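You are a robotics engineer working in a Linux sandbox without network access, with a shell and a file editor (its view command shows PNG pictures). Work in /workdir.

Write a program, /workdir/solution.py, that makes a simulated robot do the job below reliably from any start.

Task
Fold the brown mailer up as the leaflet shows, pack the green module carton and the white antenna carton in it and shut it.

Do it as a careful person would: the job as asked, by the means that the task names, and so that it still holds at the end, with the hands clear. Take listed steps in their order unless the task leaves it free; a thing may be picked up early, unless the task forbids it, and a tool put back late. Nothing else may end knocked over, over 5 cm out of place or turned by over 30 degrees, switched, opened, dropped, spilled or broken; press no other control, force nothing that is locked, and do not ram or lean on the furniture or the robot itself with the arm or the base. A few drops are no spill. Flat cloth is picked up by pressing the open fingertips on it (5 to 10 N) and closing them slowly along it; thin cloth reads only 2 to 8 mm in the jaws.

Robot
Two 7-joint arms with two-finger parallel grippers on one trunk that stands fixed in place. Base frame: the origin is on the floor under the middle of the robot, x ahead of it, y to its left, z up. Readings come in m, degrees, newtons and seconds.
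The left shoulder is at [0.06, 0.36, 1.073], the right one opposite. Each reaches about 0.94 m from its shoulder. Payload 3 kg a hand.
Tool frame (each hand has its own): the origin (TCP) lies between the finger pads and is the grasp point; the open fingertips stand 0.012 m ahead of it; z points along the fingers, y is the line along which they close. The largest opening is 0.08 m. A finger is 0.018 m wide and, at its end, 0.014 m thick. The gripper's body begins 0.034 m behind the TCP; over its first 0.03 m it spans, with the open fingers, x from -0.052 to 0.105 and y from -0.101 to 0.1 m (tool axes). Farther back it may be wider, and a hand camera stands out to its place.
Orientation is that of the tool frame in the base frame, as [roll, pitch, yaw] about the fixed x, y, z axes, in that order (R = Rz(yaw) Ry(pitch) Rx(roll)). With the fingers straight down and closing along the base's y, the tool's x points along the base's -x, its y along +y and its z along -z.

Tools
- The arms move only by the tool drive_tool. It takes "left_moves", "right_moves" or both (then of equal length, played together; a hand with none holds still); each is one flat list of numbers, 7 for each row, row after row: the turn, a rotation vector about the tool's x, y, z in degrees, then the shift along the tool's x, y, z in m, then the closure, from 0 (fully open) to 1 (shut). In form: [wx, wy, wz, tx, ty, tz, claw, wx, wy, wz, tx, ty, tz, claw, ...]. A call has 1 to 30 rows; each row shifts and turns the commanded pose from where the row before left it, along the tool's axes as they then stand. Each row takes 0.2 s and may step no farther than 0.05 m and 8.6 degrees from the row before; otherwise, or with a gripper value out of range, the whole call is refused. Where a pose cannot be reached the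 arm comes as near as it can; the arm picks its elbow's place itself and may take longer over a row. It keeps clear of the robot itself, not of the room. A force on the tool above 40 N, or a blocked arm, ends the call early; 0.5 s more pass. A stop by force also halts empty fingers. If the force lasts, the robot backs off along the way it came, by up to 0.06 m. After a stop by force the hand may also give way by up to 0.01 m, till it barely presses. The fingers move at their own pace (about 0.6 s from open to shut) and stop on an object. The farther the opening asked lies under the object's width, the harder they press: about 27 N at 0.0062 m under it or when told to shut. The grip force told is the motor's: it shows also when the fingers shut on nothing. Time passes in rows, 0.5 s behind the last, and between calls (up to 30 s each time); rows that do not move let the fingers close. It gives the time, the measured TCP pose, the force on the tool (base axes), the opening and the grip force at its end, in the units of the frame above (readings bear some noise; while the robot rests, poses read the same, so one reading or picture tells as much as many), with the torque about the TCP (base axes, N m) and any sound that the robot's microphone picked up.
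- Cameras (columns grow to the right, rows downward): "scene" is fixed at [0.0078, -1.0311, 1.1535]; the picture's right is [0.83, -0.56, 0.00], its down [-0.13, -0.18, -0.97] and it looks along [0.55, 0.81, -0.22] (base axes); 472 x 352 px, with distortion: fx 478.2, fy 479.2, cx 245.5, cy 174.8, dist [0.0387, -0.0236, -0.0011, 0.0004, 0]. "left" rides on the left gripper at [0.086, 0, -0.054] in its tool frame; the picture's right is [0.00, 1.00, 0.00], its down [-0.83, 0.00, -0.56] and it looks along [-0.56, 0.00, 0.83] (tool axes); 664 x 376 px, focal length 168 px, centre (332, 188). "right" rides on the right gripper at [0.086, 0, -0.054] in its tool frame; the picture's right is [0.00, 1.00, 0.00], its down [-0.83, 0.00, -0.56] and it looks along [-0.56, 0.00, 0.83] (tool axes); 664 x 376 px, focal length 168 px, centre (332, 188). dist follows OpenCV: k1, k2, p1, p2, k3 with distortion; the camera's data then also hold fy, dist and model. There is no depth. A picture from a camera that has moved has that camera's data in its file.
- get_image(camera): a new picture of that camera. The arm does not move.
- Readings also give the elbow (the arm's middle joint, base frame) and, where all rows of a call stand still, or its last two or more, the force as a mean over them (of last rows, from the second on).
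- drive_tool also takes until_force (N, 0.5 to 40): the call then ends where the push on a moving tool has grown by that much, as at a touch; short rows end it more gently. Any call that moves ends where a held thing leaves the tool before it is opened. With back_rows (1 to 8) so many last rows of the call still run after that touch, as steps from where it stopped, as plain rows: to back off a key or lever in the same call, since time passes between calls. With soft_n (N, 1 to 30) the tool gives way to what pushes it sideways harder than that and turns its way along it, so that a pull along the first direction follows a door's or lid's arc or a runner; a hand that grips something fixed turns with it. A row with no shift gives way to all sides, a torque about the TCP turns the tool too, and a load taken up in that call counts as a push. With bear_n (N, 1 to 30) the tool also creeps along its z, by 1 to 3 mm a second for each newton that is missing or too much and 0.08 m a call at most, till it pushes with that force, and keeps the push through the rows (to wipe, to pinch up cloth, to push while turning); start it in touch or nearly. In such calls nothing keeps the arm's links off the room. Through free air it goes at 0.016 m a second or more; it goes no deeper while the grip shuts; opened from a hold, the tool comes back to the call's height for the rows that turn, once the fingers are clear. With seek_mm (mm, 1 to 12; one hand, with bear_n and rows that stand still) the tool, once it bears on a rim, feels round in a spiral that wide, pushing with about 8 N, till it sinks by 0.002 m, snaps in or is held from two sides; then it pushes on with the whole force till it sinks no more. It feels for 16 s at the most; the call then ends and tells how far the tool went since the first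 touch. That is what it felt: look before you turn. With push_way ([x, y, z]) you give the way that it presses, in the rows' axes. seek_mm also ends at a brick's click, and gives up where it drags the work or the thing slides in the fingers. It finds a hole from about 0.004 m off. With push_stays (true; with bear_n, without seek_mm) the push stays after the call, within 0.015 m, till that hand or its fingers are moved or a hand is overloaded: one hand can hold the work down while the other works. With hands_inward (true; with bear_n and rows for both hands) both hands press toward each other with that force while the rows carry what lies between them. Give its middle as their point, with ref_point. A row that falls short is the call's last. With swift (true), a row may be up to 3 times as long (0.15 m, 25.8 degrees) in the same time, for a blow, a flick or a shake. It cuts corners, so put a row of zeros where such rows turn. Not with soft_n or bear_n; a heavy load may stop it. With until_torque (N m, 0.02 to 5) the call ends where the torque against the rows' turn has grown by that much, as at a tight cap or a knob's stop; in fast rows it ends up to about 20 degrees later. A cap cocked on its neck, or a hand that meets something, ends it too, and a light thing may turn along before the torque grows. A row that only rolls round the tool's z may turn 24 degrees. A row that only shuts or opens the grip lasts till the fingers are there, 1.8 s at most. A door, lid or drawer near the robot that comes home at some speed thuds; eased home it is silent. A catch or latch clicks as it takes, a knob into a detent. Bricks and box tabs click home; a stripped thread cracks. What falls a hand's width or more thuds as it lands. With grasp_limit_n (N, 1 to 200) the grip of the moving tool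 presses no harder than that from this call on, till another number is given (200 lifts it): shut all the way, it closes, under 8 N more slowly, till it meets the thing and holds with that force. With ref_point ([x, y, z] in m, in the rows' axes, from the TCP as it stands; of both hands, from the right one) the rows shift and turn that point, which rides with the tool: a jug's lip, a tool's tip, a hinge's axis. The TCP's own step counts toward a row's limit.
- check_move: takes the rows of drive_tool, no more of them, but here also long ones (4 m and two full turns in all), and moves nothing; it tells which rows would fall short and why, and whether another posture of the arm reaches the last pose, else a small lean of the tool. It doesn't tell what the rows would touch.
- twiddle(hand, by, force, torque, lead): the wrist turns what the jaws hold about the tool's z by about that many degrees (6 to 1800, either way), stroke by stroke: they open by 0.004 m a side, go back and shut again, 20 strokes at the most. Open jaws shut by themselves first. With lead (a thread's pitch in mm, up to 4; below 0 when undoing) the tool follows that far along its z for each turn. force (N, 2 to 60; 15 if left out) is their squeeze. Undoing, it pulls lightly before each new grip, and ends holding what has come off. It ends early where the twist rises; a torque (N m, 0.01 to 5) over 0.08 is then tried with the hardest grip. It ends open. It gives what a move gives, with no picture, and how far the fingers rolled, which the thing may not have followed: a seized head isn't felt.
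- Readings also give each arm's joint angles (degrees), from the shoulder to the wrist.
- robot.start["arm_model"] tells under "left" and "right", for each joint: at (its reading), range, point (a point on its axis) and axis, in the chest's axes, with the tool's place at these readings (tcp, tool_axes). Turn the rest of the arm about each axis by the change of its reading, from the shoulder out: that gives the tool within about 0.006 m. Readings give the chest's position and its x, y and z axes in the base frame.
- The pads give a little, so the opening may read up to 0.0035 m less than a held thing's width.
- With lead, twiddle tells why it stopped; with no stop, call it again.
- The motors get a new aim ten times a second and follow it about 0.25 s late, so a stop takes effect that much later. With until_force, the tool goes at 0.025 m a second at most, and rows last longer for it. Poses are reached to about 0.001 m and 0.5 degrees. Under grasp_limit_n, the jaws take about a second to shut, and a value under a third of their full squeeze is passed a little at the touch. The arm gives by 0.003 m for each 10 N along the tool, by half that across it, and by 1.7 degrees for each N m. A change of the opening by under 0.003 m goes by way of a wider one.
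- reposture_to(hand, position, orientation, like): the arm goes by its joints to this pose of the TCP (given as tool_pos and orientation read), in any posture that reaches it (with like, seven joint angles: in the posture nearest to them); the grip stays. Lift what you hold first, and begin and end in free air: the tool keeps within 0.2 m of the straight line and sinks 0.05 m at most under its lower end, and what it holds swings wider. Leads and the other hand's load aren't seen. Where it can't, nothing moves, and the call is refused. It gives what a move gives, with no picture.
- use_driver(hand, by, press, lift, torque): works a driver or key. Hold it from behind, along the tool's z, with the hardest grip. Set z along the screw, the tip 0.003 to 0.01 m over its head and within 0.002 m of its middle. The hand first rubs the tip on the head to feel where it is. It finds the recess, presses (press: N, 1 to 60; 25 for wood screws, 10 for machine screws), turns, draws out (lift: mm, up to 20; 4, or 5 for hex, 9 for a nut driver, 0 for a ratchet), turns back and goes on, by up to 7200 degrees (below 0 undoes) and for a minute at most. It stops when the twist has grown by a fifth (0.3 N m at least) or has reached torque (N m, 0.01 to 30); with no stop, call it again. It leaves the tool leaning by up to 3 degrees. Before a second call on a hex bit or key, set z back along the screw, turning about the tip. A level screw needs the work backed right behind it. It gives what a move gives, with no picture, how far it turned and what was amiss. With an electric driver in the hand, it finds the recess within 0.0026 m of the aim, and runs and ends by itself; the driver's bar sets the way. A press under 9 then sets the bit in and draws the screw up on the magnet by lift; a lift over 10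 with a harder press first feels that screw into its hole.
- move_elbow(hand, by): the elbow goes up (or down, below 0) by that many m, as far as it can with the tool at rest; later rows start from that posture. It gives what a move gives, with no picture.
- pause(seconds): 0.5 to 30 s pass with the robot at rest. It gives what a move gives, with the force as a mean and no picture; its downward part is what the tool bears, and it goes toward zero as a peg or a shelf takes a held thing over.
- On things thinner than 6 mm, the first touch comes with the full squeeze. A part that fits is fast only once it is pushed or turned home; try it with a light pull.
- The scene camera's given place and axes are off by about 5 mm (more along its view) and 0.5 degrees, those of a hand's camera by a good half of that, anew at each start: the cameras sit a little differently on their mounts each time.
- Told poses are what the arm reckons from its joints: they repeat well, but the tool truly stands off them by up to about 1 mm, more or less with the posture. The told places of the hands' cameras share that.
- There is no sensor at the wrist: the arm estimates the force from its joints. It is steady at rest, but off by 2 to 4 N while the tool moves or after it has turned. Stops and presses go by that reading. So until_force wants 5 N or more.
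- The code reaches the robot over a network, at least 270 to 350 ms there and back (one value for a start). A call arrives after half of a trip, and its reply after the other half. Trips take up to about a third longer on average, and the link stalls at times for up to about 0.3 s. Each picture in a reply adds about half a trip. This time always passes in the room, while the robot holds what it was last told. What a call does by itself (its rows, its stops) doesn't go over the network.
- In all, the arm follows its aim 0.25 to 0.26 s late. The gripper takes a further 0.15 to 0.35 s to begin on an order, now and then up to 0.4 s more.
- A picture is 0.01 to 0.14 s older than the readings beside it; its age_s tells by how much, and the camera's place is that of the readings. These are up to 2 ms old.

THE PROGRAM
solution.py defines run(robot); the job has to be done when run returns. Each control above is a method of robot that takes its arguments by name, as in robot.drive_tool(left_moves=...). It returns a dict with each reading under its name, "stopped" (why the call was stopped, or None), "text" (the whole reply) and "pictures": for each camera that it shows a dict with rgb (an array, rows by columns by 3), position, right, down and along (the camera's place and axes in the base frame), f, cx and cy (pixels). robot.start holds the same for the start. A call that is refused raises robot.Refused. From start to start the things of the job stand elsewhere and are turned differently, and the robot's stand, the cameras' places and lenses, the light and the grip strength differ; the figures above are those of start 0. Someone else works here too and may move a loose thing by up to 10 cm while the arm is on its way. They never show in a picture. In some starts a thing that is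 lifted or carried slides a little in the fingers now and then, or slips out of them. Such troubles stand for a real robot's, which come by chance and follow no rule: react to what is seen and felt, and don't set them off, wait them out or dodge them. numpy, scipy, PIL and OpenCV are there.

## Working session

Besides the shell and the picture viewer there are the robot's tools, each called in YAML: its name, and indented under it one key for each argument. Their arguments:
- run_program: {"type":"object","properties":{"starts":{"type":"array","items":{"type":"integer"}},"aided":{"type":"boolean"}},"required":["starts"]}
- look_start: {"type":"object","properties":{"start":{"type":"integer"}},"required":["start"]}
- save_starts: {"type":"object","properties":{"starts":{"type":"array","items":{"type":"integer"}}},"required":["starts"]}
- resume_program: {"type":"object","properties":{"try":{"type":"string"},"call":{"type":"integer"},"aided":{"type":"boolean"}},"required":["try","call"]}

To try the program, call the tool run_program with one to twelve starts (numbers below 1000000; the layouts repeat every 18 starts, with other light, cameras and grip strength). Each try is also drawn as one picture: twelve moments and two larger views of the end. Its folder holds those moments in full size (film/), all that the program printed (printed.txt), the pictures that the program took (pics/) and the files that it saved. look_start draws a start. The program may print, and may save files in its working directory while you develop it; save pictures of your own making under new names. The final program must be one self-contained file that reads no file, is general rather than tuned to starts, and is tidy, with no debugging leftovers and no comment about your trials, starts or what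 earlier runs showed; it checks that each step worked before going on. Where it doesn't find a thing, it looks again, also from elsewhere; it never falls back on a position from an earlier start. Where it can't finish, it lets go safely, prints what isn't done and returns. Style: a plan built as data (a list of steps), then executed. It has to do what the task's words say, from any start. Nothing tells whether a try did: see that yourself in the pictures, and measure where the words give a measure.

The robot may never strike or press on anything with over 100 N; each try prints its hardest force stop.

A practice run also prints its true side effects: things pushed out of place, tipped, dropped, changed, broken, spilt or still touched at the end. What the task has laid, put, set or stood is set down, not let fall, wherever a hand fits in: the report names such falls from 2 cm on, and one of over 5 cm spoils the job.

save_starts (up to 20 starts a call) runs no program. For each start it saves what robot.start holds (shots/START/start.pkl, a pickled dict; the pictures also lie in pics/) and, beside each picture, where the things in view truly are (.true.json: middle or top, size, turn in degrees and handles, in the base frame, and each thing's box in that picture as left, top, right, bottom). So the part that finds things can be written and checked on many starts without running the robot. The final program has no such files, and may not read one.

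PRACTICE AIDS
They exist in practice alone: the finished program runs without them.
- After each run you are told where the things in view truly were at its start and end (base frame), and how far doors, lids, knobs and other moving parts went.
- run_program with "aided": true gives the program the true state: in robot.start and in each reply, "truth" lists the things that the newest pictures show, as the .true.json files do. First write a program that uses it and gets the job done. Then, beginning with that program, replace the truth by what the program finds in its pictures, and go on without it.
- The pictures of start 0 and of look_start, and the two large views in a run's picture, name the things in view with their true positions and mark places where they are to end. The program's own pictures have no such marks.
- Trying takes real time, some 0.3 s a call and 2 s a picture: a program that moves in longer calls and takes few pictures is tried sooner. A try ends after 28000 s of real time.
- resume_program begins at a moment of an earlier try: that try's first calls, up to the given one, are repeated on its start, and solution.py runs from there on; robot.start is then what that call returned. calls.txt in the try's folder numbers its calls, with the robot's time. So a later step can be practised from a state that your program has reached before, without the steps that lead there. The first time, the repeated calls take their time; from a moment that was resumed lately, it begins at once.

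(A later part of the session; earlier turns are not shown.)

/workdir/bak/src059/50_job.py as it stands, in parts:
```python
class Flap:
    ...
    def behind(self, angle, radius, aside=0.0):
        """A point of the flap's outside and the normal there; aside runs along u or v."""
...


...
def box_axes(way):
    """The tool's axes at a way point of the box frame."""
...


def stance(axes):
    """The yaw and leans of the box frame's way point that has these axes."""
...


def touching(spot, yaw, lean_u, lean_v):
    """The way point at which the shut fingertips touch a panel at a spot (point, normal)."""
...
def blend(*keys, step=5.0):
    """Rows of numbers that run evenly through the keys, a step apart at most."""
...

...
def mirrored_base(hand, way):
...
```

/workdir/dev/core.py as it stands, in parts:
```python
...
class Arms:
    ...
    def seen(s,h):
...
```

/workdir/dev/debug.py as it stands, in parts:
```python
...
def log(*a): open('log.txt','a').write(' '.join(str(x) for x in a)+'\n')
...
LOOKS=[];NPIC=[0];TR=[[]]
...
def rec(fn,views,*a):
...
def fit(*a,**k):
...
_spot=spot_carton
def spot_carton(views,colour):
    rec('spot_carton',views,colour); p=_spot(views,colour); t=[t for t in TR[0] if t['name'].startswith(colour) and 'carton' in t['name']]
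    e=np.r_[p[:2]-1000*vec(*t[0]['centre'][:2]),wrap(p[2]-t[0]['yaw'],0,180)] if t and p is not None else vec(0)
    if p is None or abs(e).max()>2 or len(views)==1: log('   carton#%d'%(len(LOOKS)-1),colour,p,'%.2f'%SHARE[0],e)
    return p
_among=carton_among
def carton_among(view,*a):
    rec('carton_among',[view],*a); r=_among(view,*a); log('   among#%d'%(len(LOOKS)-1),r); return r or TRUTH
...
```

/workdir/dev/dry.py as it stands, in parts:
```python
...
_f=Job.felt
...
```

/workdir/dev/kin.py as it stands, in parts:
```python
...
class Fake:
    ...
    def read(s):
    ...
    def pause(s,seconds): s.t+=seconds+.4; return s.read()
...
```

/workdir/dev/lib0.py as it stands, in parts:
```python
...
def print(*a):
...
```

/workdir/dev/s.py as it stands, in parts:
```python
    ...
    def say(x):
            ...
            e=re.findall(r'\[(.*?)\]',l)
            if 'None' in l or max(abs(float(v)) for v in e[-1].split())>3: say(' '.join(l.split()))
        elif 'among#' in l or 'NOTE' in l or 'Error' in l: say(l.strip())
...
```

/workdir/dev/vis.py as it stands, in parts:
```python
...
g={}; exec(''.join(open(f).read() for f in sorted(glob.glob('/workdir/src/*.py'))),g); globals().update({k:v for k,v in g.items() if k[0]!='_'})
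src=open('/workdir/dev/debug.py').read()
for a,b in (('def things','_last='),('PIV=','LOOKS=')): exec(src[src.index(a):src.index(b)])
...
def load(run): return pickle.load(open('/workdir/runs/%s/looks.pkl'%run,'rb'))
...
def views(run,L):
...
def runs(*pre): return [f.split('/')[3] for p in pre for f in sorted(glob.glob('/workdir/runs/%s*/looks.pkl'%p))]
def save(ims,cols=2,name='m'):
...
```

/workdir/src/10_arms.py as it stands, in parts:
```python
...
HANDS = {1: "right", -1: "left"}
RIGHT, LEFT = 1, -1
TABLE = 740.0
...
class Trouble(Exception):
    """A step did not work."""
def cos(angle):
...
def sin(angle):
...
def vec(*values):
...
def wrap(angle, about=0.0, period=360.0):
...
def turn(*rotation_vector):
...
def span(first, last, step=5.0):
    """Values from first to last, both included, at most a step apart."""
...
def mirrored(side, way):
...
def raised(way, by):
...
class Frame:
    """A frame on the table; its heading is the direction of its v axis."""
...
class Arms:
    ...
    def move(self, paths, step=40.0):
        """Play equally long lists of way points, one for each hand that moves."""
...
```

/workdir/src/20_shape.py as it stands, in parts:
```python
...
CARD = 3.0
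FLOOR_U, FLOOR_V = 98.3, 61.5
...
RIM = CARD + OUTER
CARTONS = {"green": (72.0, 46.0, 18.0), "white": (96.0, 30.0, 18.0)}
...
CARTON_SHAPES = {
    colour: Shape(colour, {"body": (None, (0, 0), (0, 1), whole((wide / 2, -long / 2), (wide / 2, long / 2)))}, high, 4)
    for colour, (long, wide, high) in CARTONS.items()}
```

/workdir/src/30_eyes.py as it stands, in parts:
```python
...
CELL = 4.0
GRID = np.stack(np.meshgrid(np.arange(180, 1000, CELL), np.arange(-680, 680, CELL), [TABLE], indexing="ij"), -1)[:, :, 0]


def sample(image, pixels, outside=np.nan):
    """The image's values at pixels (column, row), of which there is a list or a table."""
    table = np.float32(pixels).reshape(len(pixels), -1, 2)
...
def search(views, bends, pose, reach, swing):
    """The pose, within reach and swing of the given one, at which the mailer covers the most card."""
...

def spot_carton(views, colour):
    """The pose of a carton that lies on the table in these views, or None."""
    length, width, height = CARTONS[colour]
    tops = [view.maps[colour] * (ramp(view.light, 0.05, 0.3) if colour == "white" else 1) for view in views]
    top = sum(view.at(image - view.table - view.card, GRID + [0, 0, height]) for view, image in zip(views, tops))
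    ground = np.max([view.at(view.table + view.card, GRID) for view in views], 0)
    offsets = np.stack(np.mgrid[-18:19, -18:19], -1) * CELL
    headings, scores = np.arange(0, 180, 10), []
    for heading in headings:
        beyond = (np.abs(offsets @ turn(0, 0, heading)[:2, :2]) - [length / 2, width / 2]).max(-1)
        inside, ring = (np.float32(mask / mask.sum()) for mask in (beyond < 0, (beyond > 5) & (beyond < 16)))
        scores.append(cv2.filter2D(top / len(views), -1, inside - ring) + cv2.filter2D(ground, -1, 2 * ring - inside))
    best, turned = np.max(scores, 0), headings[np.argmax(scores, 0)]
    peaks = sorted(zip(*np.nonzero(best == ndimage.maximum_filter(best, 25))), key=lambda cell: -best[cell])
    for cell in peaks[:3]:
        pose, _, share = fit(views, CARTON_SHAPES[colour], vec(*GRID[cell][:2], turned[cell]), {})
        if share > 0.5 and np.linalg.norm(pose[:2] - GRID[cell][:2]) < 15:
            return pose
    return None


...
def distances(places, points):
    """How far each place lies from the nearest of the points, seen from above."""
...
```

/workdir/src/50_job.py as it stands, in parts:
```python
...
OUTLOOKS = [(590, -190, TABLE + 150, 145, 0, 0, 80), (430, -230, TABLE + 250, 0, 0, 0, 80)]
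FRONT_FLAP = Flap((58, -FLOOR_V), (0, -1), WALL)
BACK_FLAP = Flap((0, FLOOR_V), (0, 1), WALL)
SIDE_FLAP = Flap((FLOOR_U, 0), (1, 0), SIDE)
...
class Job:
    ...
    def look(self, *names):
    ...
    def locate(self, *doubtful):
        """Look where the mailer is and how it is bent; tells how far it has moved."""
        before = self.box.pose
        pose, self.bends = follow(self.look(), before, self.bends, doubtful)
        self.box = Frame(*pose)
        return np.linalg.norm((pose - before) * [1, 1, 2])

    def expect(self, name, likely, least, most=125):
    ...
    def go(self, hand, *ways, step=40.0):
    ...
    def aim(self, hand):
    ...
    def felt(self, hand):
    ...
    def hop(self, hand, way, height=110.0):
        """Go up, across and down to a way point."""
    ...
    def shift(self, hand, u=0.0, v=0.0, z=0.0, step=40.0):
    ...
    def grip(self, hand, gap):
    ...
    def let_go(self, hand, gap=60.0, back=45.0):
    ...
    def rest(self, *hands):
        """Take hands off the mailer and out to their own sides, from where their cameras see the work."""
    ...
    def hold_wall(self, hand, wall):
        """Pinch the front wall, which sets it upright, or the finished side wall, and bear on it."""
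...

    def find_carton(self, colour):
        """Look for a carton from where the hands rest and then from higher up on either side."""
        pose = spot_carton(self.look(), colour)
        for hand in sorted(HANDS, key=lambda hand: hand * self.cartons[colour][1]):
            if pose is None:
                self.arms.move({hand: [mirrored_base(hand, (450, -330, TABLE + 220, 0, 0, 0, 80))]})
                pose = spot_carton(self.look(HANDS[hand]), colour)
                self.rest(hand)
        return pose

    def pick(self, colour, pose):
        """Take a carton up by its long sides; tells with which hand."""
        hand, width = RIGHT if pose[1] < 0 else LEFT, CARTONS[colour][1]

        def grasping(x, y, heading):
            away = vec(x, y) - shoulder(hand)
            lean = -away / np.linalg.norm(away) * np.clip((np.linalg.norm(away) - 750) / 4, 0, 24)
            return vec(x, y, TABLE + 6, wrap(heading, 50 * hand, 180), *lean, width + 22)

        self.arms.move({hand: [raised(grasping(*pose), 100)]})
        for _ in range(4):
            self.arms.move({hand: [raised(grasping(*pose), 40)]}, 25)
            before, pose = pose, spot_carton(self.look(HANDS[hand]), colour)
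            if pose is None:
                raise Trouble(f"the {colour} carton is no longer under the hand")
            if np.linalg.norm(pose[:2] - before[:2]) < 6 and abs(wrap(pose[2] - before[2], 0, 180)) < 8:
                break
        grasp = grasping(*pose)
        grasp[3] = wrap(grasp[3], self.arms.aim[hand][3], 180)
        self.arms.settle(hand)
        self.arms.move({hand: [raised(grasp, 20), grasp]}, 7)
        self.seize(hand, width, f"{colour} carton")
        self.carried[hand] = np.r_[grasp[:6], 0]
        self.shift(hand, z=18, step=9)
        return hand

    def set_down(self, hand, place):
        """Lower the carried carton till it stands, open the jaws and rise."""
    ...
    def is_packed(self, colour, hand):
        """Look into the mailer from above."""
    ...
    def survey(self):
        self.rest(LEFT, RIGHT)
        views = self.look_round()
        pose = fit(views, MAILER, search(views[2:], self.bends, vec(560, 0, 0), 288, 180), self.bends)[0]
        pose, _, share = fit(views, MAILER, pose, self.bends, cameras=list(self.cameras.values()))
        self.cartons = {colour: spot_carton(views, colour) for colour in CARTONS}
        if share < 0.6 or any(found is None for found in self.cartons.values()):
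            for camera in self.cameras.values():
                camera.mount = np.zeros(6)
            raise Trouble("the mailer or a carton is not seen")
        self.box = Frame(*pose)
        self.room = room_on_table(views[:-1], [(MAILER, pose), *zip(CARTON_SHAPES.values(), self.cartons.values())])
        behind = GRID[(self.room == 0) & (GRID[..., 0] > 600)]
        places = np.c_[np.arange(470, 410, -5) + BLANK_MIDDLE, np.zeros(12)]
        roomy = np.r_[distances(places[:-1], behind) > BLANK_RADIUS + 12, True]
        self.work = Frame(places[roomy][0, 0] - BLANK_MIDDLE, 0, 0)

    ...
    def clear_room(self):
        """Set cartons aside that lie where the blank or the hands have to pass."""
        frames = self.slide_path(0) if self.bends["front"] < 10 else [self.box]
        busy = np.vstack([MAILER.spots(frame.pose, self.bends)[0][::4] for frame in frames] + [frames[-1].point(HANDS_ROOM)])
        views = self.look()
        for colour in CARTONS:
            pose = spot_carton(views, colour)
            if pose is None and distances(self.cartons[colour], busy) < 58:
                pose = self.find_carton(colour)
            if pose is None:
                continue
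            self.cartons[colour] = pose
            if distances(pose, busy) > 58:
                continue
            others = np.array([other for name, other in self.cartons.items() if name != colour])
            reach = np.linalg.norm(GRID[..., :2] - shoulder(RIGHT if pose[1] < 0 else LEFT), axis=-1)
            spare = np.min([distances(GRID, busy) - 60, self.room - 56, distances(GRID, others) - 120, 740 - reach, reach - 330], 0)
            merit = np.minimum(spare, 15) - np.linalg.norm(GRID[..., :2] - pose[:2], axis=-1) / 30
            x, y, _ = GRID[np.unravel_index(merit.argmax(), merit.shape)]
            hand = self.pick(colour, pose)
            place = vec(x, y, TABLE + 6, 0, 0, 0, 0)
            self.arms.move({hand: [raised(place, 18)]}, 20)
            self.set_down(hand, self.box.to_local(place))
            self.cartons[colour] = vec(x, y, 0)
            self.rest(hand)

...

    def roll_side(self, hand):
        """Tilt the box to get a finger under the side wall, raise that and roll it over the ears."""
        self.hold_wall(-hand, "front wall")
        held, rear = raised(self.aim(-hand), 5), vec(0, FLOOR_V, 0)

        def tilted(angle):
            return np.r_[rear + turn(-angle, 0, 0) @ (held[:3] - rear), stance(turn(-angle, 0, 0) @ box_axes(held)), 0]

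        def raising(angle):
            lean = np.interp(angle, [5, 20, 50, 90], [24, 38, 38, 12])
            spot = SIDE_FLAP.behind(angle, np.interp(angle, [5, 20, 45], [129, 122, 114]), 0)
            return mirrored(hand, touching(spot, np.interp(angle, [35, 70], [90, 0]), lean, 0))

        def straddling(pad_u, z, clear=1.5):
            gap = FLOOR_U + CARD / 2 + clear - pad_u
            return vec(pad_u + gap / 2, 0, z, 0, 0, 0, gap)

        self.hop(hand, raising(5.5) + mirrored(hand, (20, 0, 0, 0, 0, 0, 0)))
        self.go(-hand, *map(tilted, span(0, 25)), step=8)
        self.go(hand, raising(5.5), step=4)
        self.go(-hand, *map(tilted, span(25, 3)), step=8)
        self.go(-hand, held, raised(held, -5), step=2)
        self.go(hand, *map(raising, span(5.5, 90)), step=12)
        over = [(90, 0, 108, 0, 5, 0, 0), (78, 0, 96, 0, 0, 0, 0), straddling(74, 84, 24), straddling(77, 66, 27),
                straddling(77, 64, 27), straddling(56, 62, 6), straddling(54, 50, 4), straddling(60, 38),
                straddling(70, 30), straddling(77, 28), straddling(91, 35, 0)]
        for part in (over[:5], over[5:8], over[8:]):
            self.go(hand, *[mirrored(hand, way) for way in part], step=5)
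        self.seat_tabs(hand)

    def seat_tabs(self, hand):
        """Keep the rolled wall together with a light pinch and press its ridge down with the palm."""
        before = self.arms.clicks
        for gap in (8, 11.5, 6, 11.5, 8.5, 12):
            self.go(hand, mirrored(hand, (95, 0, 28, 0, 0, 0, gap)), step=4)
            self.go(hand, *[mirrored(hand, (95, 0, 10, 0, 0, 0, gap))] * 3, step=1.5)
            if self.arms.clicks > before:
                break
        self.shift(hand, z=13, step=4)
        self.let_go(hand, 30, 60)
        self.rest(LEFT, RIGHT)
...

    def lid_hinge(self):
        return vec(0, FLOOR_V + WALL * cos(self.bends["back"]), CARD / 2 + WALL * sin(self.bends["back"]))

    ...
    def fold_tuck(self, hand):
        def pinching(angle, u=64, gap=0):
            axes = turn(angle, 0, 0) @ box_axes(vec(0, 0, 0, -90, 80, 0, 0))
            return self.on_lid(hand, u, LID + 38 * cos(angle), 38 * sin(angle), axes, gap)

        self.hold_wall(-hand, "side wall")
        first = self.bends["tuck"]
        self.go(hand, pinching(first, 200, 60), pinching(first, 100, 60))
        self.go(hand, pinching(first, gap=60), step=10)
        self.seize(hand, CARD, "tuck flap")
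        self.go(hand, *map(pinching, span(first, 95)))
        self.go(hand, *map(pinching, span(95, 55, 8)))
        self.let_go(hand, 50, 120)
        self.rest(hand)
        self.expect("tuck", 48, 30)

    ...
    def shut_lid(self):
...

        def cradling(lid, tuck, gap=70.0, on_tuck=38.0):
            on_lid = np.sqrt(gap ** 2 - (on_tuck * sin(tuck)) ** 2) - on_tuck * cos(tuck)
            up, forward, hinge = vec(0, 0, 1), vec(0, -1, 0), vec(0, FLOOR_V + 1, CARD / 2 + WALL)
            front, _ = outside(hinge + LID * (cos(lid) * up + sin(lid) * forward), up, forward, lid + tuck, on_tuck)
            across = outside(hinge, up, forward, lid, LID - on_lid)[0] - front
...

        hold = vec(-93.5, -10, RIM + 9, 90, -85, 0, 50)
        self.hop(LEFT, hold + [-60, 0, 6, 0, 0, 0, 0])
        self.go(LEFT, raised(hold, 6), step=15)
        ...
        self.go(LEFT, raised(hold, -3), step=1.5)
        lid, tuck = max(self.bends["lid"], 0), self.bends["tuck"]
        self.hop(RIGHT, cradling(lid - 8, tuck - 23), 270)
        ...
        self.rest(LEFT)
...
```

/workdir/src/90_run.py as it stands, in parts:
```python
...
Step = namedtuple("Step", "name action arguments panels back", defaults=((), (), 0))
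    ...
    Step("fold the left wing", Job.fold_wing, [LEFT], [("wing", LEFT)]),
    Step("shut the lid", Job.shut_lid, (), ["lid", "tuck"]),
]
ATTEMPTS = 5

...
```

```bash
cd /workdir && for s in 33 24; do awk '/^STEP/{n=$2} n==15||n==14' runs/066_start$s/log.txt | grep -E " [RL] -?(9[0-9]|8[0-9]|7[0-9]|10[0-9]) 0 |STEP|FAIL|see" | cut -c1-190 | head -44; echo; done
```

```text
STEP 14 lock the right side wall 480.5
   see#20 [476.2  -1.   -1.3] 0.86 rfe=107/97 rbe=103/97 lfe=104/97 lbe=104/96 | 
517.5 R 102 0 64 0 0 0 50 err [-2.   0.3  4.4] | riw=19 row=79 rwt=80
520.9 R 81 0 38 0 0 0 41 err [-0.5 -0.1  1.4] | bw=86 rbe=91 rfe=94 riw=34 row=89 rwt=97
523.6 R 95 0 35 0 0 0 9 w13.9 | box=(477,-2,742,-1,0) rfe=90 riw=97 rwt=75
525.2 R 95 0 28 0 0 0 8 err [0.1 1.  2.7] w9.5 | box=(479,-1,741,-2,0) riw=99 rwt=81 heard: click, click
529.2 R 95 0 10 0 0 0 8 err [0.1 1.  9.6] w9.5 | riw=91 rwt=90
531.2 R 95 0 23 0 0 0 8 err [ 0.  -0.2 -1.8] w9.5 | 
532.9 R 95 0 23 0 0 0 30 | 
534.9 R 95 0 83 0 0 0 30 | 
   see#21 [478.4  -2.4  -1.5] 0.70 row=95/89 | 
STEP 15 lock the left side wall 547.5
   see#22 [478.1  -1.2  -1.5] 0.61 lfe=104/97 | 
584.7 L -102 0 64 0 0 0 50 err [-0.3  0.3  1.2] | liw=11 low=76 lwt=93
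588.1 L -81 0 38 0 0 0 41 | lbe=91 lfe=93 liw=32 low=89 lwt=98
590.8 L -95 0 35 0 0 0 9 err [ 1.3 -0.8 -1.3] w17.0 | box=(479,1,742,-1,0) lfe=90 liw=82 lwt=84
592.3 L -95 0 28 0 0 0 8 err [ 1.  -0.3  4.7] w16.7 | liw=84
595.7 L -95 0 10 0 0 0 8 err [ 1.8  2.1 18.6] w15.6 | liw=94 lwt=76 stopped in row 12 (left hand): the force on the tool passed its limit at 40 N (the readings are from
FAIL Trouble('stopped in row 12 (left hand): the force on the tool passed its limit at 40 N (the readings are from after the stop); the commanded pose is now the measured one' [[30, 25, 2, 1
   see#23 [479.4   0.9  -1.3] 0.69 lfe=104/89 lbe=103/89 low=32/51 lwt=115/55 liw=0/54 | lbe=89
STEP 15 lock the left side wall 616.1
   see#24 [478.9   0.9  -1.3] 0.57 lfe=105/89 lbe=103/89 low=33/51 liw=0/54 | 
654.7 L -102 0 64 0 0 0 50 | 
657.8 L -81 0 38 0 0 0 41 err [-0.4  1.5 25.4  0.6  2.5 -0.2] w52.0 | lbe=97 lfe=99 liw=37 low=61 lwt=76 stopped in row 10 (left hand): the force on the tool passed its limit at 44 N (the re
FAIL Trouble('stopped in row 10 (left hand): the force on the tool passed its limit at 44 N (the readings are from after the stop); the commanded pose is now the measured one' [[38, 21, -4, 
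   see#25 [480.4   0.8  -1.2] 0.68 lfe=106/97 lbe=104/96 low=31/51 lwt=98/55 liw=0/37 | 
STEP 15 lock the left side wall 678.5
   see#26 [479.7   0.6  -1.4] 0.57 lfe=107/97 lbe=105/96 low=31/51 liw=0/37 | 
716.1 L -102 0 64 0 0 0 50 err [-0.8 -0.5  1.8] | 
719.3 L -81 0 38 0 0 0 41 err [-1.5  0.6 25.5  0.4  1.7 -0.3] w50.7 | liw=40 low=58 lwt=74 stopped in row 11 (left hand): the force on the tool passed its limit at 43 N (the readings are fro
FAIL Trouble('stopped in row 11 (left hand): the force on the tool passed its limit at 43 N (the readings are from after the stop); the commanded pose is now the measured one' [[42, 21, -8, 

STEP 14 lock the right side wall 473.6
   see#21 [466.2  16.2  -0.8] 0.84 ERR [-2.2  1.   0.1] rbe=94/76 lbe=86/78 | 
511.1 R 102 0 64 0 0 0 50 err [-1.7  0.1  3.4] w50.4 | rbe=93 riw=27 row=78 rwt=74
514.9 R 81 0 38 0 0 0 41 | bw=84 rbe=90 rfe=96 riw=41 row=90 rwt=89
517.2 R 95 0 35 0 0 0 9 w12.0 | rfe=90 riw=102 rwt=71
518.7 R 95 0 28 0 0 0 8 err [ 0.2 -0.1  6.8] w10.1 | riw=109 rwt=69
522.6 R 95 0 10 0 0 0 8 err [0.9 2.5 9.8] w9.5 | riw=99 rwt=81 heard: click, click
524.5 R 95 0 23 0 0 0 8 err [ 1.5  0.3 -1.8] w9.5 | 
525.9 R 95 0 23 0 0 0 30 | 
527.8 R 95 0 83 0 0 0 30 | 
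   see#22 [465.1  14.2  -1.1] 0.80 l=-7/0 row=89/89 rwt=90/81 riw=90/98 | 
STEP 15 lock the left side wall 539.9
   see#23 [465.1  13.8  -1.1] 0.72 l=-7/0 rwt=90/81 riw=90/98 lfe=104/97 | 
576.1 L -102 0 64 0 0 0 50 err [ 0.6 -0.2  1.9] | lbe=94 liw=11 low=78 lwt=91
579.4 L -81 0 38 0 0 0 41 | bw=86 lbe=91 lfe=96 liw=32 low=90 lwt=98
582.0 L -95 0 35 0 0 0 9 w14.6 | box=(466,16,742,-1,0) lfe=90 liw=94 lwt=76
584.0 L -95 0 28 0 0 0 8 err [-0.9  0.2  3.1] w9.5 | liw=100 lwt=80 heard: click, click
587.9 L -95 0 10 0 0 0 8 err [-0.9  0.5  9.9] w9.5 | liw=91 lwt=89
589.8 L -95 0 23 0 0 0 8 err [-1.  -0.4 -1.8] w9.5 | 
591.2 L -95 0 23 0 0 0 30 w29.4 | 
593.1 L -95 0 83 0 0 0 30 w29.4 | 
   see#24 [464.3  14.3  -0.9] 0.81 rwt=90/81 riw=90/98 low=91/89 | 
```

```bash
cd /workdir && cp -r src bak/src066 && python3 - <<'E'
import re
def sub(f,a,b):
    s=open(f).read(); assert s.count(a)==1,(f,a,s.count(a)); open(f,'w').write(s.replace(a,b))
def between(f,a,b,new):
    s=open(f).read(); i=s.index(a); j=s.index(b,i) if b else len(s); open(f,'w').write(s[:i]+new+s[j:])
open('dev/ed.py','w').write('''def sub(f,a,b):
    s=open(f).read(); assert s.count(a)==1,(f,a,s.count(a)); open(f,'w').write(s.replace(a,b))
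def between(f,a,b,new):
    s=open(f).read(); i=s.index(a); j=s.index(b,i) if b else len(s); open(f,'w').write(s[:i]+new+s[j:])
A,S,E,C,J,R=['/workdir/src/%s.py'%n for n in ('10_arms','20_shape','30_eyes','40_card','50_job','90_run')]; D='/workdir/dev/debug.py'
''')
E='src/30_eyes.py';J='src/50_job.py';R='src/90_run.py'
sub(E,'''def spot_carton(views, colour):
    """The pose of a carton that lies on the table in these views, or None."""''','''def spot_carton(views, colour, allowed=True):
    """The likeliest sighting of a carton that lies on one of the allowed cells."""''')
between(E,'    peaks = sorted(zip(','def carton_among','''    peaks = sorted(zip(*np.nonzero(allowed & (best == ndimage.maximum_filter(best, 15)))), key=lambda cell: -best[cell])
    sightings = [Sighting(0, None)]
    for cell in peaks[:3]:
        pose, _, share = fit(views, CARTON_SHAPES[colour], vec(*GRID[cell][:2], turned[cell]), {})
        if np.linalg.norm(pose[:2] - GRID[cell][:2]) < 15:
            sightings.append(Sighting(share, pose))
    return max(sightings, key=lambda sighting: sighting.share)


''')
sub(E,'''[TABLE], indexing="ij"), -1)[:, :, 0]
''','''[TABLE], indexing="ij"), -1)[:, :, 0]
# A carton counts as glimpsed or as plainly seen when such a share of its outline is found.
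GLIMPSED, PLAIN = 0.5, 0.72
Sighting = namedtuple("Sighting", "share pose")
''')
sub(J,'''FRONT_FLAP = ''','''SIDE_OUTLOOKS = [(450, -330, TABLE + 220, 0, 0, 0, 80), (600, -330, TABLE + 190, 90, 0, 0, 80)]
FRONT_FLAP = ''')
between(J,'    def find_carton','    def pick','''    def find_carton(self, colour):
        """Look for a carton from where the hands rest and, till it is plainly seen, from other places."""
        allowed = np.any(np.abs((GRID - self.box.origin) @ self.box.axes)[..., :2] > (FLOOR_U, FLOOR_V), -1)
        best = spot_carton(self.look(), colour, allowed)
        for hand in sorted(HANDS, key=lambda hand: hand * self.cartons[colour][1]):
            for way in SIDE_OUTLOOKS:
                if best.share < PLAIN:
                    self.arms.move({hand: [mirrored_base(hand, way)]})
                    best = max(best, spot_carton(self.look(HANDS[hand]), colour, allowed), key=lambda seen: seen.share)
            self.rest(hand)
        return best

''')
between(J,'''        for _ in range(4):
            self.arms.move({hand: [raised(grasping(*pose), 40)]}''','        grasp = grasping(*pose)','''        for _ in range(3):
            self.arms.move({hand: [raised(grasping(*pose), 40)]}, 25)
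            before = pose
            share, pose = spot_carton(self.look(HANDS[hand]), colour, distances(GRID, before[None]) < 35)
            if share < PLAIN:
                raise Trouble(f"the {colour} carton is not under the hand")
            if np.linalg.norm(pose[:2] - before[:2]) < 6 and abs(wrap(pose[2] - before[2], 0, 180)) < 8:
                break
        else:
            raise Trouble(f"the {colour} carton does not stay in its place")
''')
sub(J,'''        self.cartons = {colour: spot_carton(views, colour) for colour in CARTONS}
        if share < 0.6 or any(found is None for found in self.cartons.values()):''','''        sightings = {colour: spot_carton(views, colour) for colour in CARTONS}
        if share < 0.6 or any(sighting.share < GLIMPSED for sighting in sightings.values()):''')
sub(J,'''        self.box = Frame(*pose)
        self.room =''','''        self.box = Frame(*pose)
        self.cartons = {colour: sighting.pose for colour, sighting in sightings.items()}
        self.room =''')
sub(J,'''            pose = spot_carton(views, colour)
            if pose is None and distances(self.cartons[colour], busy) < 58:
                pose = self.find_carton(colour)
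            if pose is None:
                continue''','''            share, pose = spot_carton(views, colour)
            if share < PLAIN and distances(pose if share > GLIMPSED else self.cartons[colour], busy) < 58:
                share, pose = self.find_carton(colour)
            if share < PLAIN:
                continue''')
between(J,'    def roll_side','    def lid_hinge','''    def roll_side(self, hand):
        """Raise the side wall, roll it over the ears between the open jaws and lock it."""
        def straddling(pad_u, z, clear=1.5):
            gap = FLOOR_U + CARD / 2 + clear - pad_u
            return mirrored(hand, (pad_u + gap / 2, 0, z, 0, 0, 0, gap))

        self.hold_wall(-hand, "front wall")
        if self.bends["ridge", hand] + self.bends["inner", hand] > 62:
            self.raise_curled_side(hand)
        else:
            self.raise_side(hand)
            self.go(hand, straddling(74, 84, 24), straddling(77, 66, 27), straddling(77, 64, 27), straddling(56, 62, 6), step=5)
        self.bends.update({("outer", hand): 52, ("ridge", hand): 55, ("inner", hand): 20})
        self.go(hand, straddling(54, 50, 4), straddling(60, 38), straddling(70, 28), straddling(77, 25), step=5)
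        self.bends["inner", hand] = 50
        self.seat_tabs(hand)

    def raise_side(self, hand):
        """Tilt the box by its front wall to get a finger under the side wall, and push that upright."""
        held, rear = raised(self.aim(-hand), 5), vec(0, FLOOR_V, 0)

        def tilted(angle):
            return np.r_[rear + turn(-angle, 0, 0) @ (held[:3] - rear), stance(turn(-angle, 0, 0) @ box_axes(held)), 0]

        def raising(angle):
            lean = np.interp(angle, [5, 20, 50, 90], [24, 38, 38, 12])
            spot = SIDE_FLAP.behind(angle, np.interp(angle, [5, 20, 45], [129, 122, 114]), 0)
            return mirrored(hand, touching(spot, np.interp(angle, [35, 70], [90, 0]), lean, 0))

        self.hop(hand, raising(5.5) + mirrored(hand, (20, 0, 0, 0, 0, 0, 0)))
        self.go(-hand, *map(tilted, span(0, 25)), step=8)
        self.go(hand, raising(5.5), step=4)
        self.go(-hand, *map(tilted, span(25, 3)), step=8)
        self.go(-hand, held, raised(held, -5), step=2)
        self.go(hand, *map(raising, span(5.5, 90)), step=12)
        self.go(hand, mirrored(hand, (90, 0, 108, 0, 5, 0, 0)), mirrored(hand, (78, 0, 96, 0, 0, 0, 0)), step=5)

    def raise_curled_side(self, hand):
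        """Take a side wall that has sprung open again between the jaws and push it upright."""
        def forking(angle, lean, gap, back=0):
            tip = SIDE_FLAP.behind(angle, 53)[0] + gap / 2 * vec(-cos(lean), 0, sin(lean))
            return mirrored(hand, (*(tip + back * vec(sin(lean), 0, cos(lean))), 0, lean, 0, gap))

        first = self.bends["outer", hand] - 7
        self.hop(hand, forking(first, 42, 80, 50))
        keys = (first, 42, 80), (85, 42, 80), (85, 42, 52), (85, 0, 50)
        self.go(hand, *[forking(*key) for key in blend(*keys)], step=5)

    def seat_tabs(self, hand):
        """Squeeze the rolled wall while rising, which eases its tabs over the floor; then press it down with the palm."""
        def astride(z, gap):
            return mirrored(hand, (95 - max(gap - 13, 0) / 2, 0, z, 0, 0, 0, gap))

        before = self.arms.clicks
        for _ in range(5):
            self.go(hand, astride(25, 25), step=4)
            self.go(hand, astride(26, 13), astride(27, 3), astride(33, 3), step=1.2)
            if self.felt(hand)[6] < 12.5:
                for gap in (8, 11.5):
                    self.grip(hand, gap)
                    self.go(hand, astride(27, gap), step=4)
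                    self.go(hand, *[astride(11, gap)] * 3, step=1.5)
            if self.arms.clicks > before:
                break
        self.shift(hand, z=13, step=4)
        self.let_go(hand, 30, 60)
        self.rest(LEFT, RIGHT)
        if self.arms.clicks == before:
            self.expect(("outer", hand), 52, 78)
        self.bends.update({(name, hand): 90 for name in ("front ear", "back ear", "ridge", "inner")}, front=90, back=90)
        self.bends["lid"] = self.bends["lid"] or 1
        self.expect(("outer", hand), 90, 82)
        self.bends["outer", hand] = 90

    def pack(self, colour, side):
        share, pose = self.find_carton(colour)
        if share < PLAIN and self.is_packed(colour, side):
            return
        if share < GLIMPSED:
            raise Trouble(f"the {colour} carton is not seen")
        hand, lean = self.pick(colour, pose), 12
        place = mirrored(side, (33, 3, CARD + 6 + CARTONS[colour][1] / 2 * sin(lean), 0, -lean, 0, 0))
        self.go(hand, mirrored(hand, (230, 0, 30, 0, 0, 0, 0)), step=20)
        self.locate()
        self.go(hand, mirrored(hand, (200, 0, 88, 0, 0, 0, 0)), raised(place, 76), step=20)
        self.set_down(hand, place)
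        if not self.is_packed(colour, hand):
            raise Trouble(f"the {colour} carton is not seen in the mailer")

''')
sub(J,'''        self.go(hand, *map(pinching, span(first, 95)))
        self.go(hand, *map(pinching, span(95, 55, 8)))''','''        self.go(hand, *map(pinching, span(first, 108)))
        self.go(hand, *map(pinching, span(108, 66, 8)))''')
sub(J,'self.expect("tuck", 48, 30)','self.expect("tuck", 56, 35)')
sub(J,'on_tuck=38.0','on_tuck=42.0')
between(J,'        lid, tuck = max(self.bends["lid"], 0)',None,'''        lid, tuck = self.bends["lid"], self.bends["tuck"]
        # The lid leads, so that its spring keeps the tuck from sliding under the finger; at 48 degrees
        # the tuck's edge still swings clear over the front wall.
        keys = [(lid - 4, tuck - 22), (lid, tuck), (lid + 11, tuck + 10), (min(lid + 22, 64), 90),
                (min(lid + 26, 48), 100), (min(lid + 30, 48), 110), (69, 110)]
        self.hop(RIGHT, cradling(*keys[0]), 270)
        self.go(RIGHT, *[cradling(*key) for key in blend(*keys)], step=6)
        self.go(RIGHT, (0, -29, self.aim(RIGHT)[2] + 3, 90, 0, 0, 80), (0, -29, RIM + 1, 90, 0, 0, 80), step=2)
        self.go(LEFT, raised(hold, 8), hold + [-90, 0, 30, 0, 0, 0, 0], step=15)
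        self.rest(LEFT, RIGHT)
        self.bends["tuck"] = 90
        self.expect("lid", 85, 76)

    def press_lid(self):
        self.hop(RIGHT, (0, -42, RIM + 18, 0, 0, 0, 70))
        self.go(RIGHT, (0, -42, RIM - 4, 0, 0, 0, 70), step=1.5)
        self.robot.pause(seconds=5)
        self.shift(RIGHT, z=20, step=3)
        self.rest(RIGHT)
        self.expect("lid", 90, 85)


''')
sub(R,'''    Step("shut the lid", Job.shut_lid, (), ["lid", "tuck"]),
''','''    Step("shut the lid", Job.shut_lid, (), ["lid", "tuck"]),
    Step("press the lid home", Job.press_lid, (), ["lid", "tuck"], back=1),
''')
sub(J,'''        hold = vec(-93.5, -10, RIM + 9''','''        if self.bends["lid"] > 76:
            return
        hold = vec(-93.5, -10, RIM + 9''')
D='dev/debug.py'
between(D,'def spot_carton(views,colour):','_among=','''def spot_carton(views,colour,*a):
    rec('spot_carton',views,colour); r=_spot(views,colour,*a); p=r.pose; t=[t for t in TR[0] if t['name'].startswith(colour) and 'carton' in t['name']]
    e=np.r_[p[:2]-1000*vec(*t[0]['centre'][:2]),wrap(p[2]-t[0]['yaw'],0,180)] if t and p is not None else vec(0)
    if r.share<.75 or abs(e).max()>2 or len(views)==1: log('   carton#%d'%(len(LOOKS)-1),colour,len(views),p,'%.2f'%r.share,e)
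    return r
''')
sub('dev/s.py',"""            if 'None' in l or max(abs(float(v)) for v in e[-1].split())>3: say(' '.join(l.split()))""","""            sh=float(re.search(r' (\\d\\.\\d\\d) \\[',l)[1]); er=max(abs(float(v)) for v in e[-1].split())
            if (sh>.5 and er>4) or (sh<.8 and l.split()[2]!='3'): say('%s %s%s %.2f e%d'%(l.split()[0][6:],l.split()[1][0],l.split()[2],sh,er))""")
E
cat > /tmp/v.py <<'E'
exec(open('/workdir/dev/vis.py').read())
for run in runs('066'):
    for i,L in enumerate(load(run)):
        if L['fn']!='spot_carton': continue
        V=views(run,L); c=L['a'][0]; r=spot_carton(V,c); t=[t for t in L['truth'] if t['name'].startswith(c) and 'carton' in t['name']]
        e=np.r_[r.pose[:2]-1000*vec(*t[0]['centre'][:2]),wrap(r.pose[2]-t[0]['yaw'],0,180)] if t and r.pose is not None else vec(-1)
        print('%s%d:%.2f/e%d'%(c[0],len(V),r.share,abs(e).max()),end=' ')
    print()
E
python3 /tmp/v.py; cat dev/dry.py | head -40; python3 dev/dry.py 425 465 | tail -30
```

```text
g7:0.88/e1 w7:0.83/e0 g3:0.90/e0 w3:0.74/e0 w1:0.57/e193 w1:0.58/e262 w1:0.51/e355 w1:0.64/e428 g3:0.91/e0 w3:0.88/e1 g3:0.90/e0 w3:0.93/e1 g3:0.60/e0 w3:0.96/e1 g3:0.60/e0 g1:0.98/e0 w3:0.89/e1 w1:0.99/e1 
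g7:0.83/e0 w7:0.82/e1 g3:0.80/e1 g1:0.98/e0 w3:0.82/e1 g3:0.80/e0 w3:0.81/e1 g3:0.45/e88 w3:0.86/e1 g3:0.37/e89 g1:0.70/e1 g1:0.95/e0 w3:0.83/e1 w1:0.93/e0 
g7:0.83/e0 w7:0.86/e2 g3:0.84/e1 w3:0.76/e1 g3:0.84/e1 w3:0.86/e1 g3:0.34/e88 w3:0.88/e1 g3:0.32/e88 g1:0.98/e1 g1:0.98/e0 w3:0.79/e1 w1:0.99/e1 
g7:0.84/e1 w7:0.82/e1 g3:0.84/e1 g1:0.95/e0 w3:0.74/e1 g3:0.90/e1 w3:0.75/e0 g3:0.63/e1 w3:0.77/e1 
# offline dry run of the whole plan: joint margins per step
import sys; sys.path.insert(0,'/workdir/dev')
from kin import *
from lay import truth
g=lib();globals().update(g)
Job.seize=lambda s,h,w,n:s.grip(h,0)
Job.look=lambda s,*a:[0]
g['spot_carton']=lambda v,c:vec(650,330 if c=='green' else -330,20); g['carton_among']=lambda *a:True
_f=Job.felt
def felt(s,h):
    w=_f(s,h); w[6]=30
    if w[2]<70 and w[1]<-100: w[1]=min(w[1],-133)
    return w
Job.felt=felt
def tell(r): o='%d%s%s%s'%(*r.margin,' E%d'%r.E if r.E>1 else '',' j%d'%r.jump if r.jump>30 else '')+(' s%d'%r.sing if r.sing<7 else ''); r.sing=99; r.margin=(99,'');r.E=r.jump=0; return o
if __name__=='__main__':
  for x in map(float,sys.argv[1:]):
    r=Fake(); r.say=False; r.margin=(99,'');r.E=r.jump=0; j=Job(r); j.work=j.box=Frame(x,0,0); j.rest(LEFT,RIGHT); j.cartons={c:g['spot_carton'](0,c) for c in CARTONS}; o=[]
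    for i,s in enumerate(PLAN):
        if s.action in (Job.survey,Job.clear_room,Job.square_up): continue
        s.action(j,*s.arguments); o.append('%d:%s'%(i,tell(r)))
    print(x,round(r.t),' | '.join(o))
  if len(sys.argv)==1:
    for n in range(18):
        t=truth(n)['brown mailer']; r=Fake(); r.say=False; j=Job(r); j.box=Frame(t['centre'][0]*1000,t['centre'][1]*1000,wrap(t['yaw']+90)); j.work=Frame(420 if n in(1,14) else 470,0,0)
        j.rest(LEFT,RIGHT); j.square_up(); print(n,tell(r),round(r.t),end=' | ')Traceback (most recent call last):
  File "/workdir/dev/dry.py", line 21, in <module>
    s.action(j,*s.arguments); o.append('%d:%s'%(i,tell(r)))
    ~~~~~~~~^^^^^^^^^^^^^^^^
  File "<string>", line 1041, in roll_side
  File "<string>", line 1094, in seat_tabs
  File "<string>", line 583, in expect
Trouble: the panel stands at 52 degrees
```

```bash
cd /workdir && python3 - <<'E'
exec(open('dev/ed.py').read())
sub('dev/dry.py',"lambda v,c:vec(650,330 if c=='green' else -330,20);","lambda v,c,*a:Sighting(1,vec(650,330 if c=='green' else -330,20));")
sub('dev/dry.py',"g['spot_carton'](0,c) for","g['spot_carton'](0,c).pose for")
sub('dev/dry.py',"    w=_f(s,h); w[6]=30\n","    w=_f(s,h); w[6]=30 if w[6]<1 else w[6]; s.arms.clicks+=1\n")
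E
python3 dev/dry.py 425 465 | tail -30
cat > /tmp/v.py <<'E'
exec(open('/workdir/dev/vis.py').read())
run='066_start23';L=load(run)[27];V=views(run,L); L2=load('066_start20')[4]; W=views('066_start20',L2)
save([V[0].rgb,V[0].maps['green'],W[0].rgb,W[0].maps['white']])
E
python3 /tmp/v.py
```

```text
Traceback (most recent call last):
  File "/workdir/dev/dry.py", line 21, in <module>
    s.action(j,*s.arguments); o.append('%d:%s'%(i,tell(r)))
    ~~~~~~~~^^^^^^^^^^^^^^^^
  File "<string>", line 1111, in pack
  File "<string>", line 761, in set_down
Trouble: the carton has slipped out of the jaws
```

View /workdir/pics/m.png

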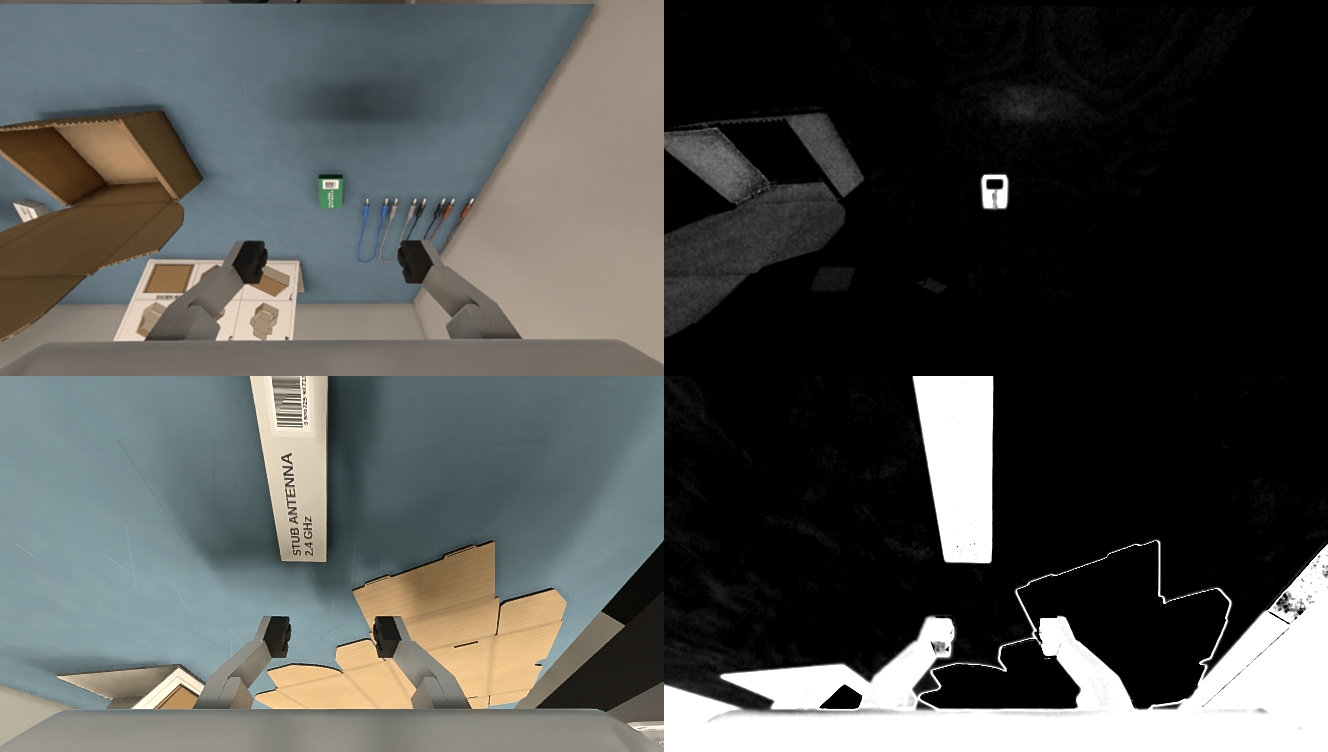

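```bash
cd /workdir && python3 - <<'E'
exec(open('dev/ed.py').read())
sub(J,'''            for way in SIDE_OUTLOOKS:
                if best.share < PLAIN:
                    self.arms.move({hand: [mirrored_base(hand, way)]})
                    best = max(best, spot_carton(self.look(HANDS[hand]), colour, allowed), key=lambda seen: seen.share)
''','''            for way in (mirrored_base(hand, way) for way in SIDE_OUTLOOKS):
                if best.share < PLAIN:
                    self.arms.move({hand: [way]})
                    below = allowed & (distances(GRID, way[None]) < 240)
                    best = max(best, spot_carton(self.look(HANDS[hand]), colour, below), key=lambda seen: seen.share)
''')
sub('dev/dry.py',"w[6]=30 if w[6]<1 else w[6]","w[6]=30 if s.arms.aim[h][6]<1 else 9")
E
python3 dev/dry.py 425 465 | tail -30; python3 dev/clear.py 18 19 20 21 22 2>&1 | tail -30
```

```text
425.0 735 4:11rJ4 s4 | 5:16lJ7 | 6:29rJ7 | 7:13rJ4 | 8:14rJ4 s6 | 9:8rJ4 | 10:14lJ4 s6 | 11:8lJ4 | 12:18rJ4 | 14:8lJ4 | 15:8rJ4 | 16:13lJ4 | 17:13rJ4 | 18:10lJ4 s6 | 19:9lJ4 s6 | 20:9rJ4 s6 | 21:12rJ4 | 22:10rJ4
465.0 733 4:15rJ4 | 5:17lJ7 | 6:27rJ7 | 7:19rJ4 | 8:21rJ4 | 9:13rJ4 | 10:21lJ4 | 11:13lJ4 | 12:24rJ4 | 14:15lJ4 | 15:15rJ4 | 16:20lJ4 | 17:20rJ4 | 18:17lJ4 | 19:16lJ4 | 20:16rJ4 | 21:18rJ4 | 22:16rJ4
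Traceback (most recent call last):
  File "/workdir/dev/clear.py", line 31, in <module>
    show([int(a) for a in sys.argv[1:] if '=' not in a] or range(30),**{k:eval(v) for k,v in o.items()})
    ~~~~^^^^^^^^^^^^^^^^^^^^^^^^^^^^^^^^^^^^^^^^^^^^^^^^^^^^^^^^^^^^^^^^^^^^^^^^^^^^^^^^^^^^^^^^^^^^^^^^
  File "/workdir/dev/clear.py", line 25, in show
    cur[0]=i; best.clear(); s.action(j,*s.arguments)
                            ~~~~~~~~^^^^^^^^^^^^^^^^
  File "<string>", line 1102, in pack
  File "<string>", line 711, in find_carton
ValueError: The truth value of an array with more than one element is ambiguous. Use a.any() or a.all()
```

```bash
cd /workdir && sed -i "s/lambda v,c:vec(\(.*\),20)/lambda v,c,*a:Sighting(1,vec(\1,20))/" dev/clear.py; grep -n "spot_carton" dev/clear.py; python3 dev/build.py fails=6
```

```text
6:    r=Fake(); r.say=False; j=Job(r); j.work=j.box=Frame(*box) if box else Frame(x,0,0); j.rest(LEFT,RIGHT); j.cartons={c:g['spot_carton'](0,c) for c in CARTONS}
```

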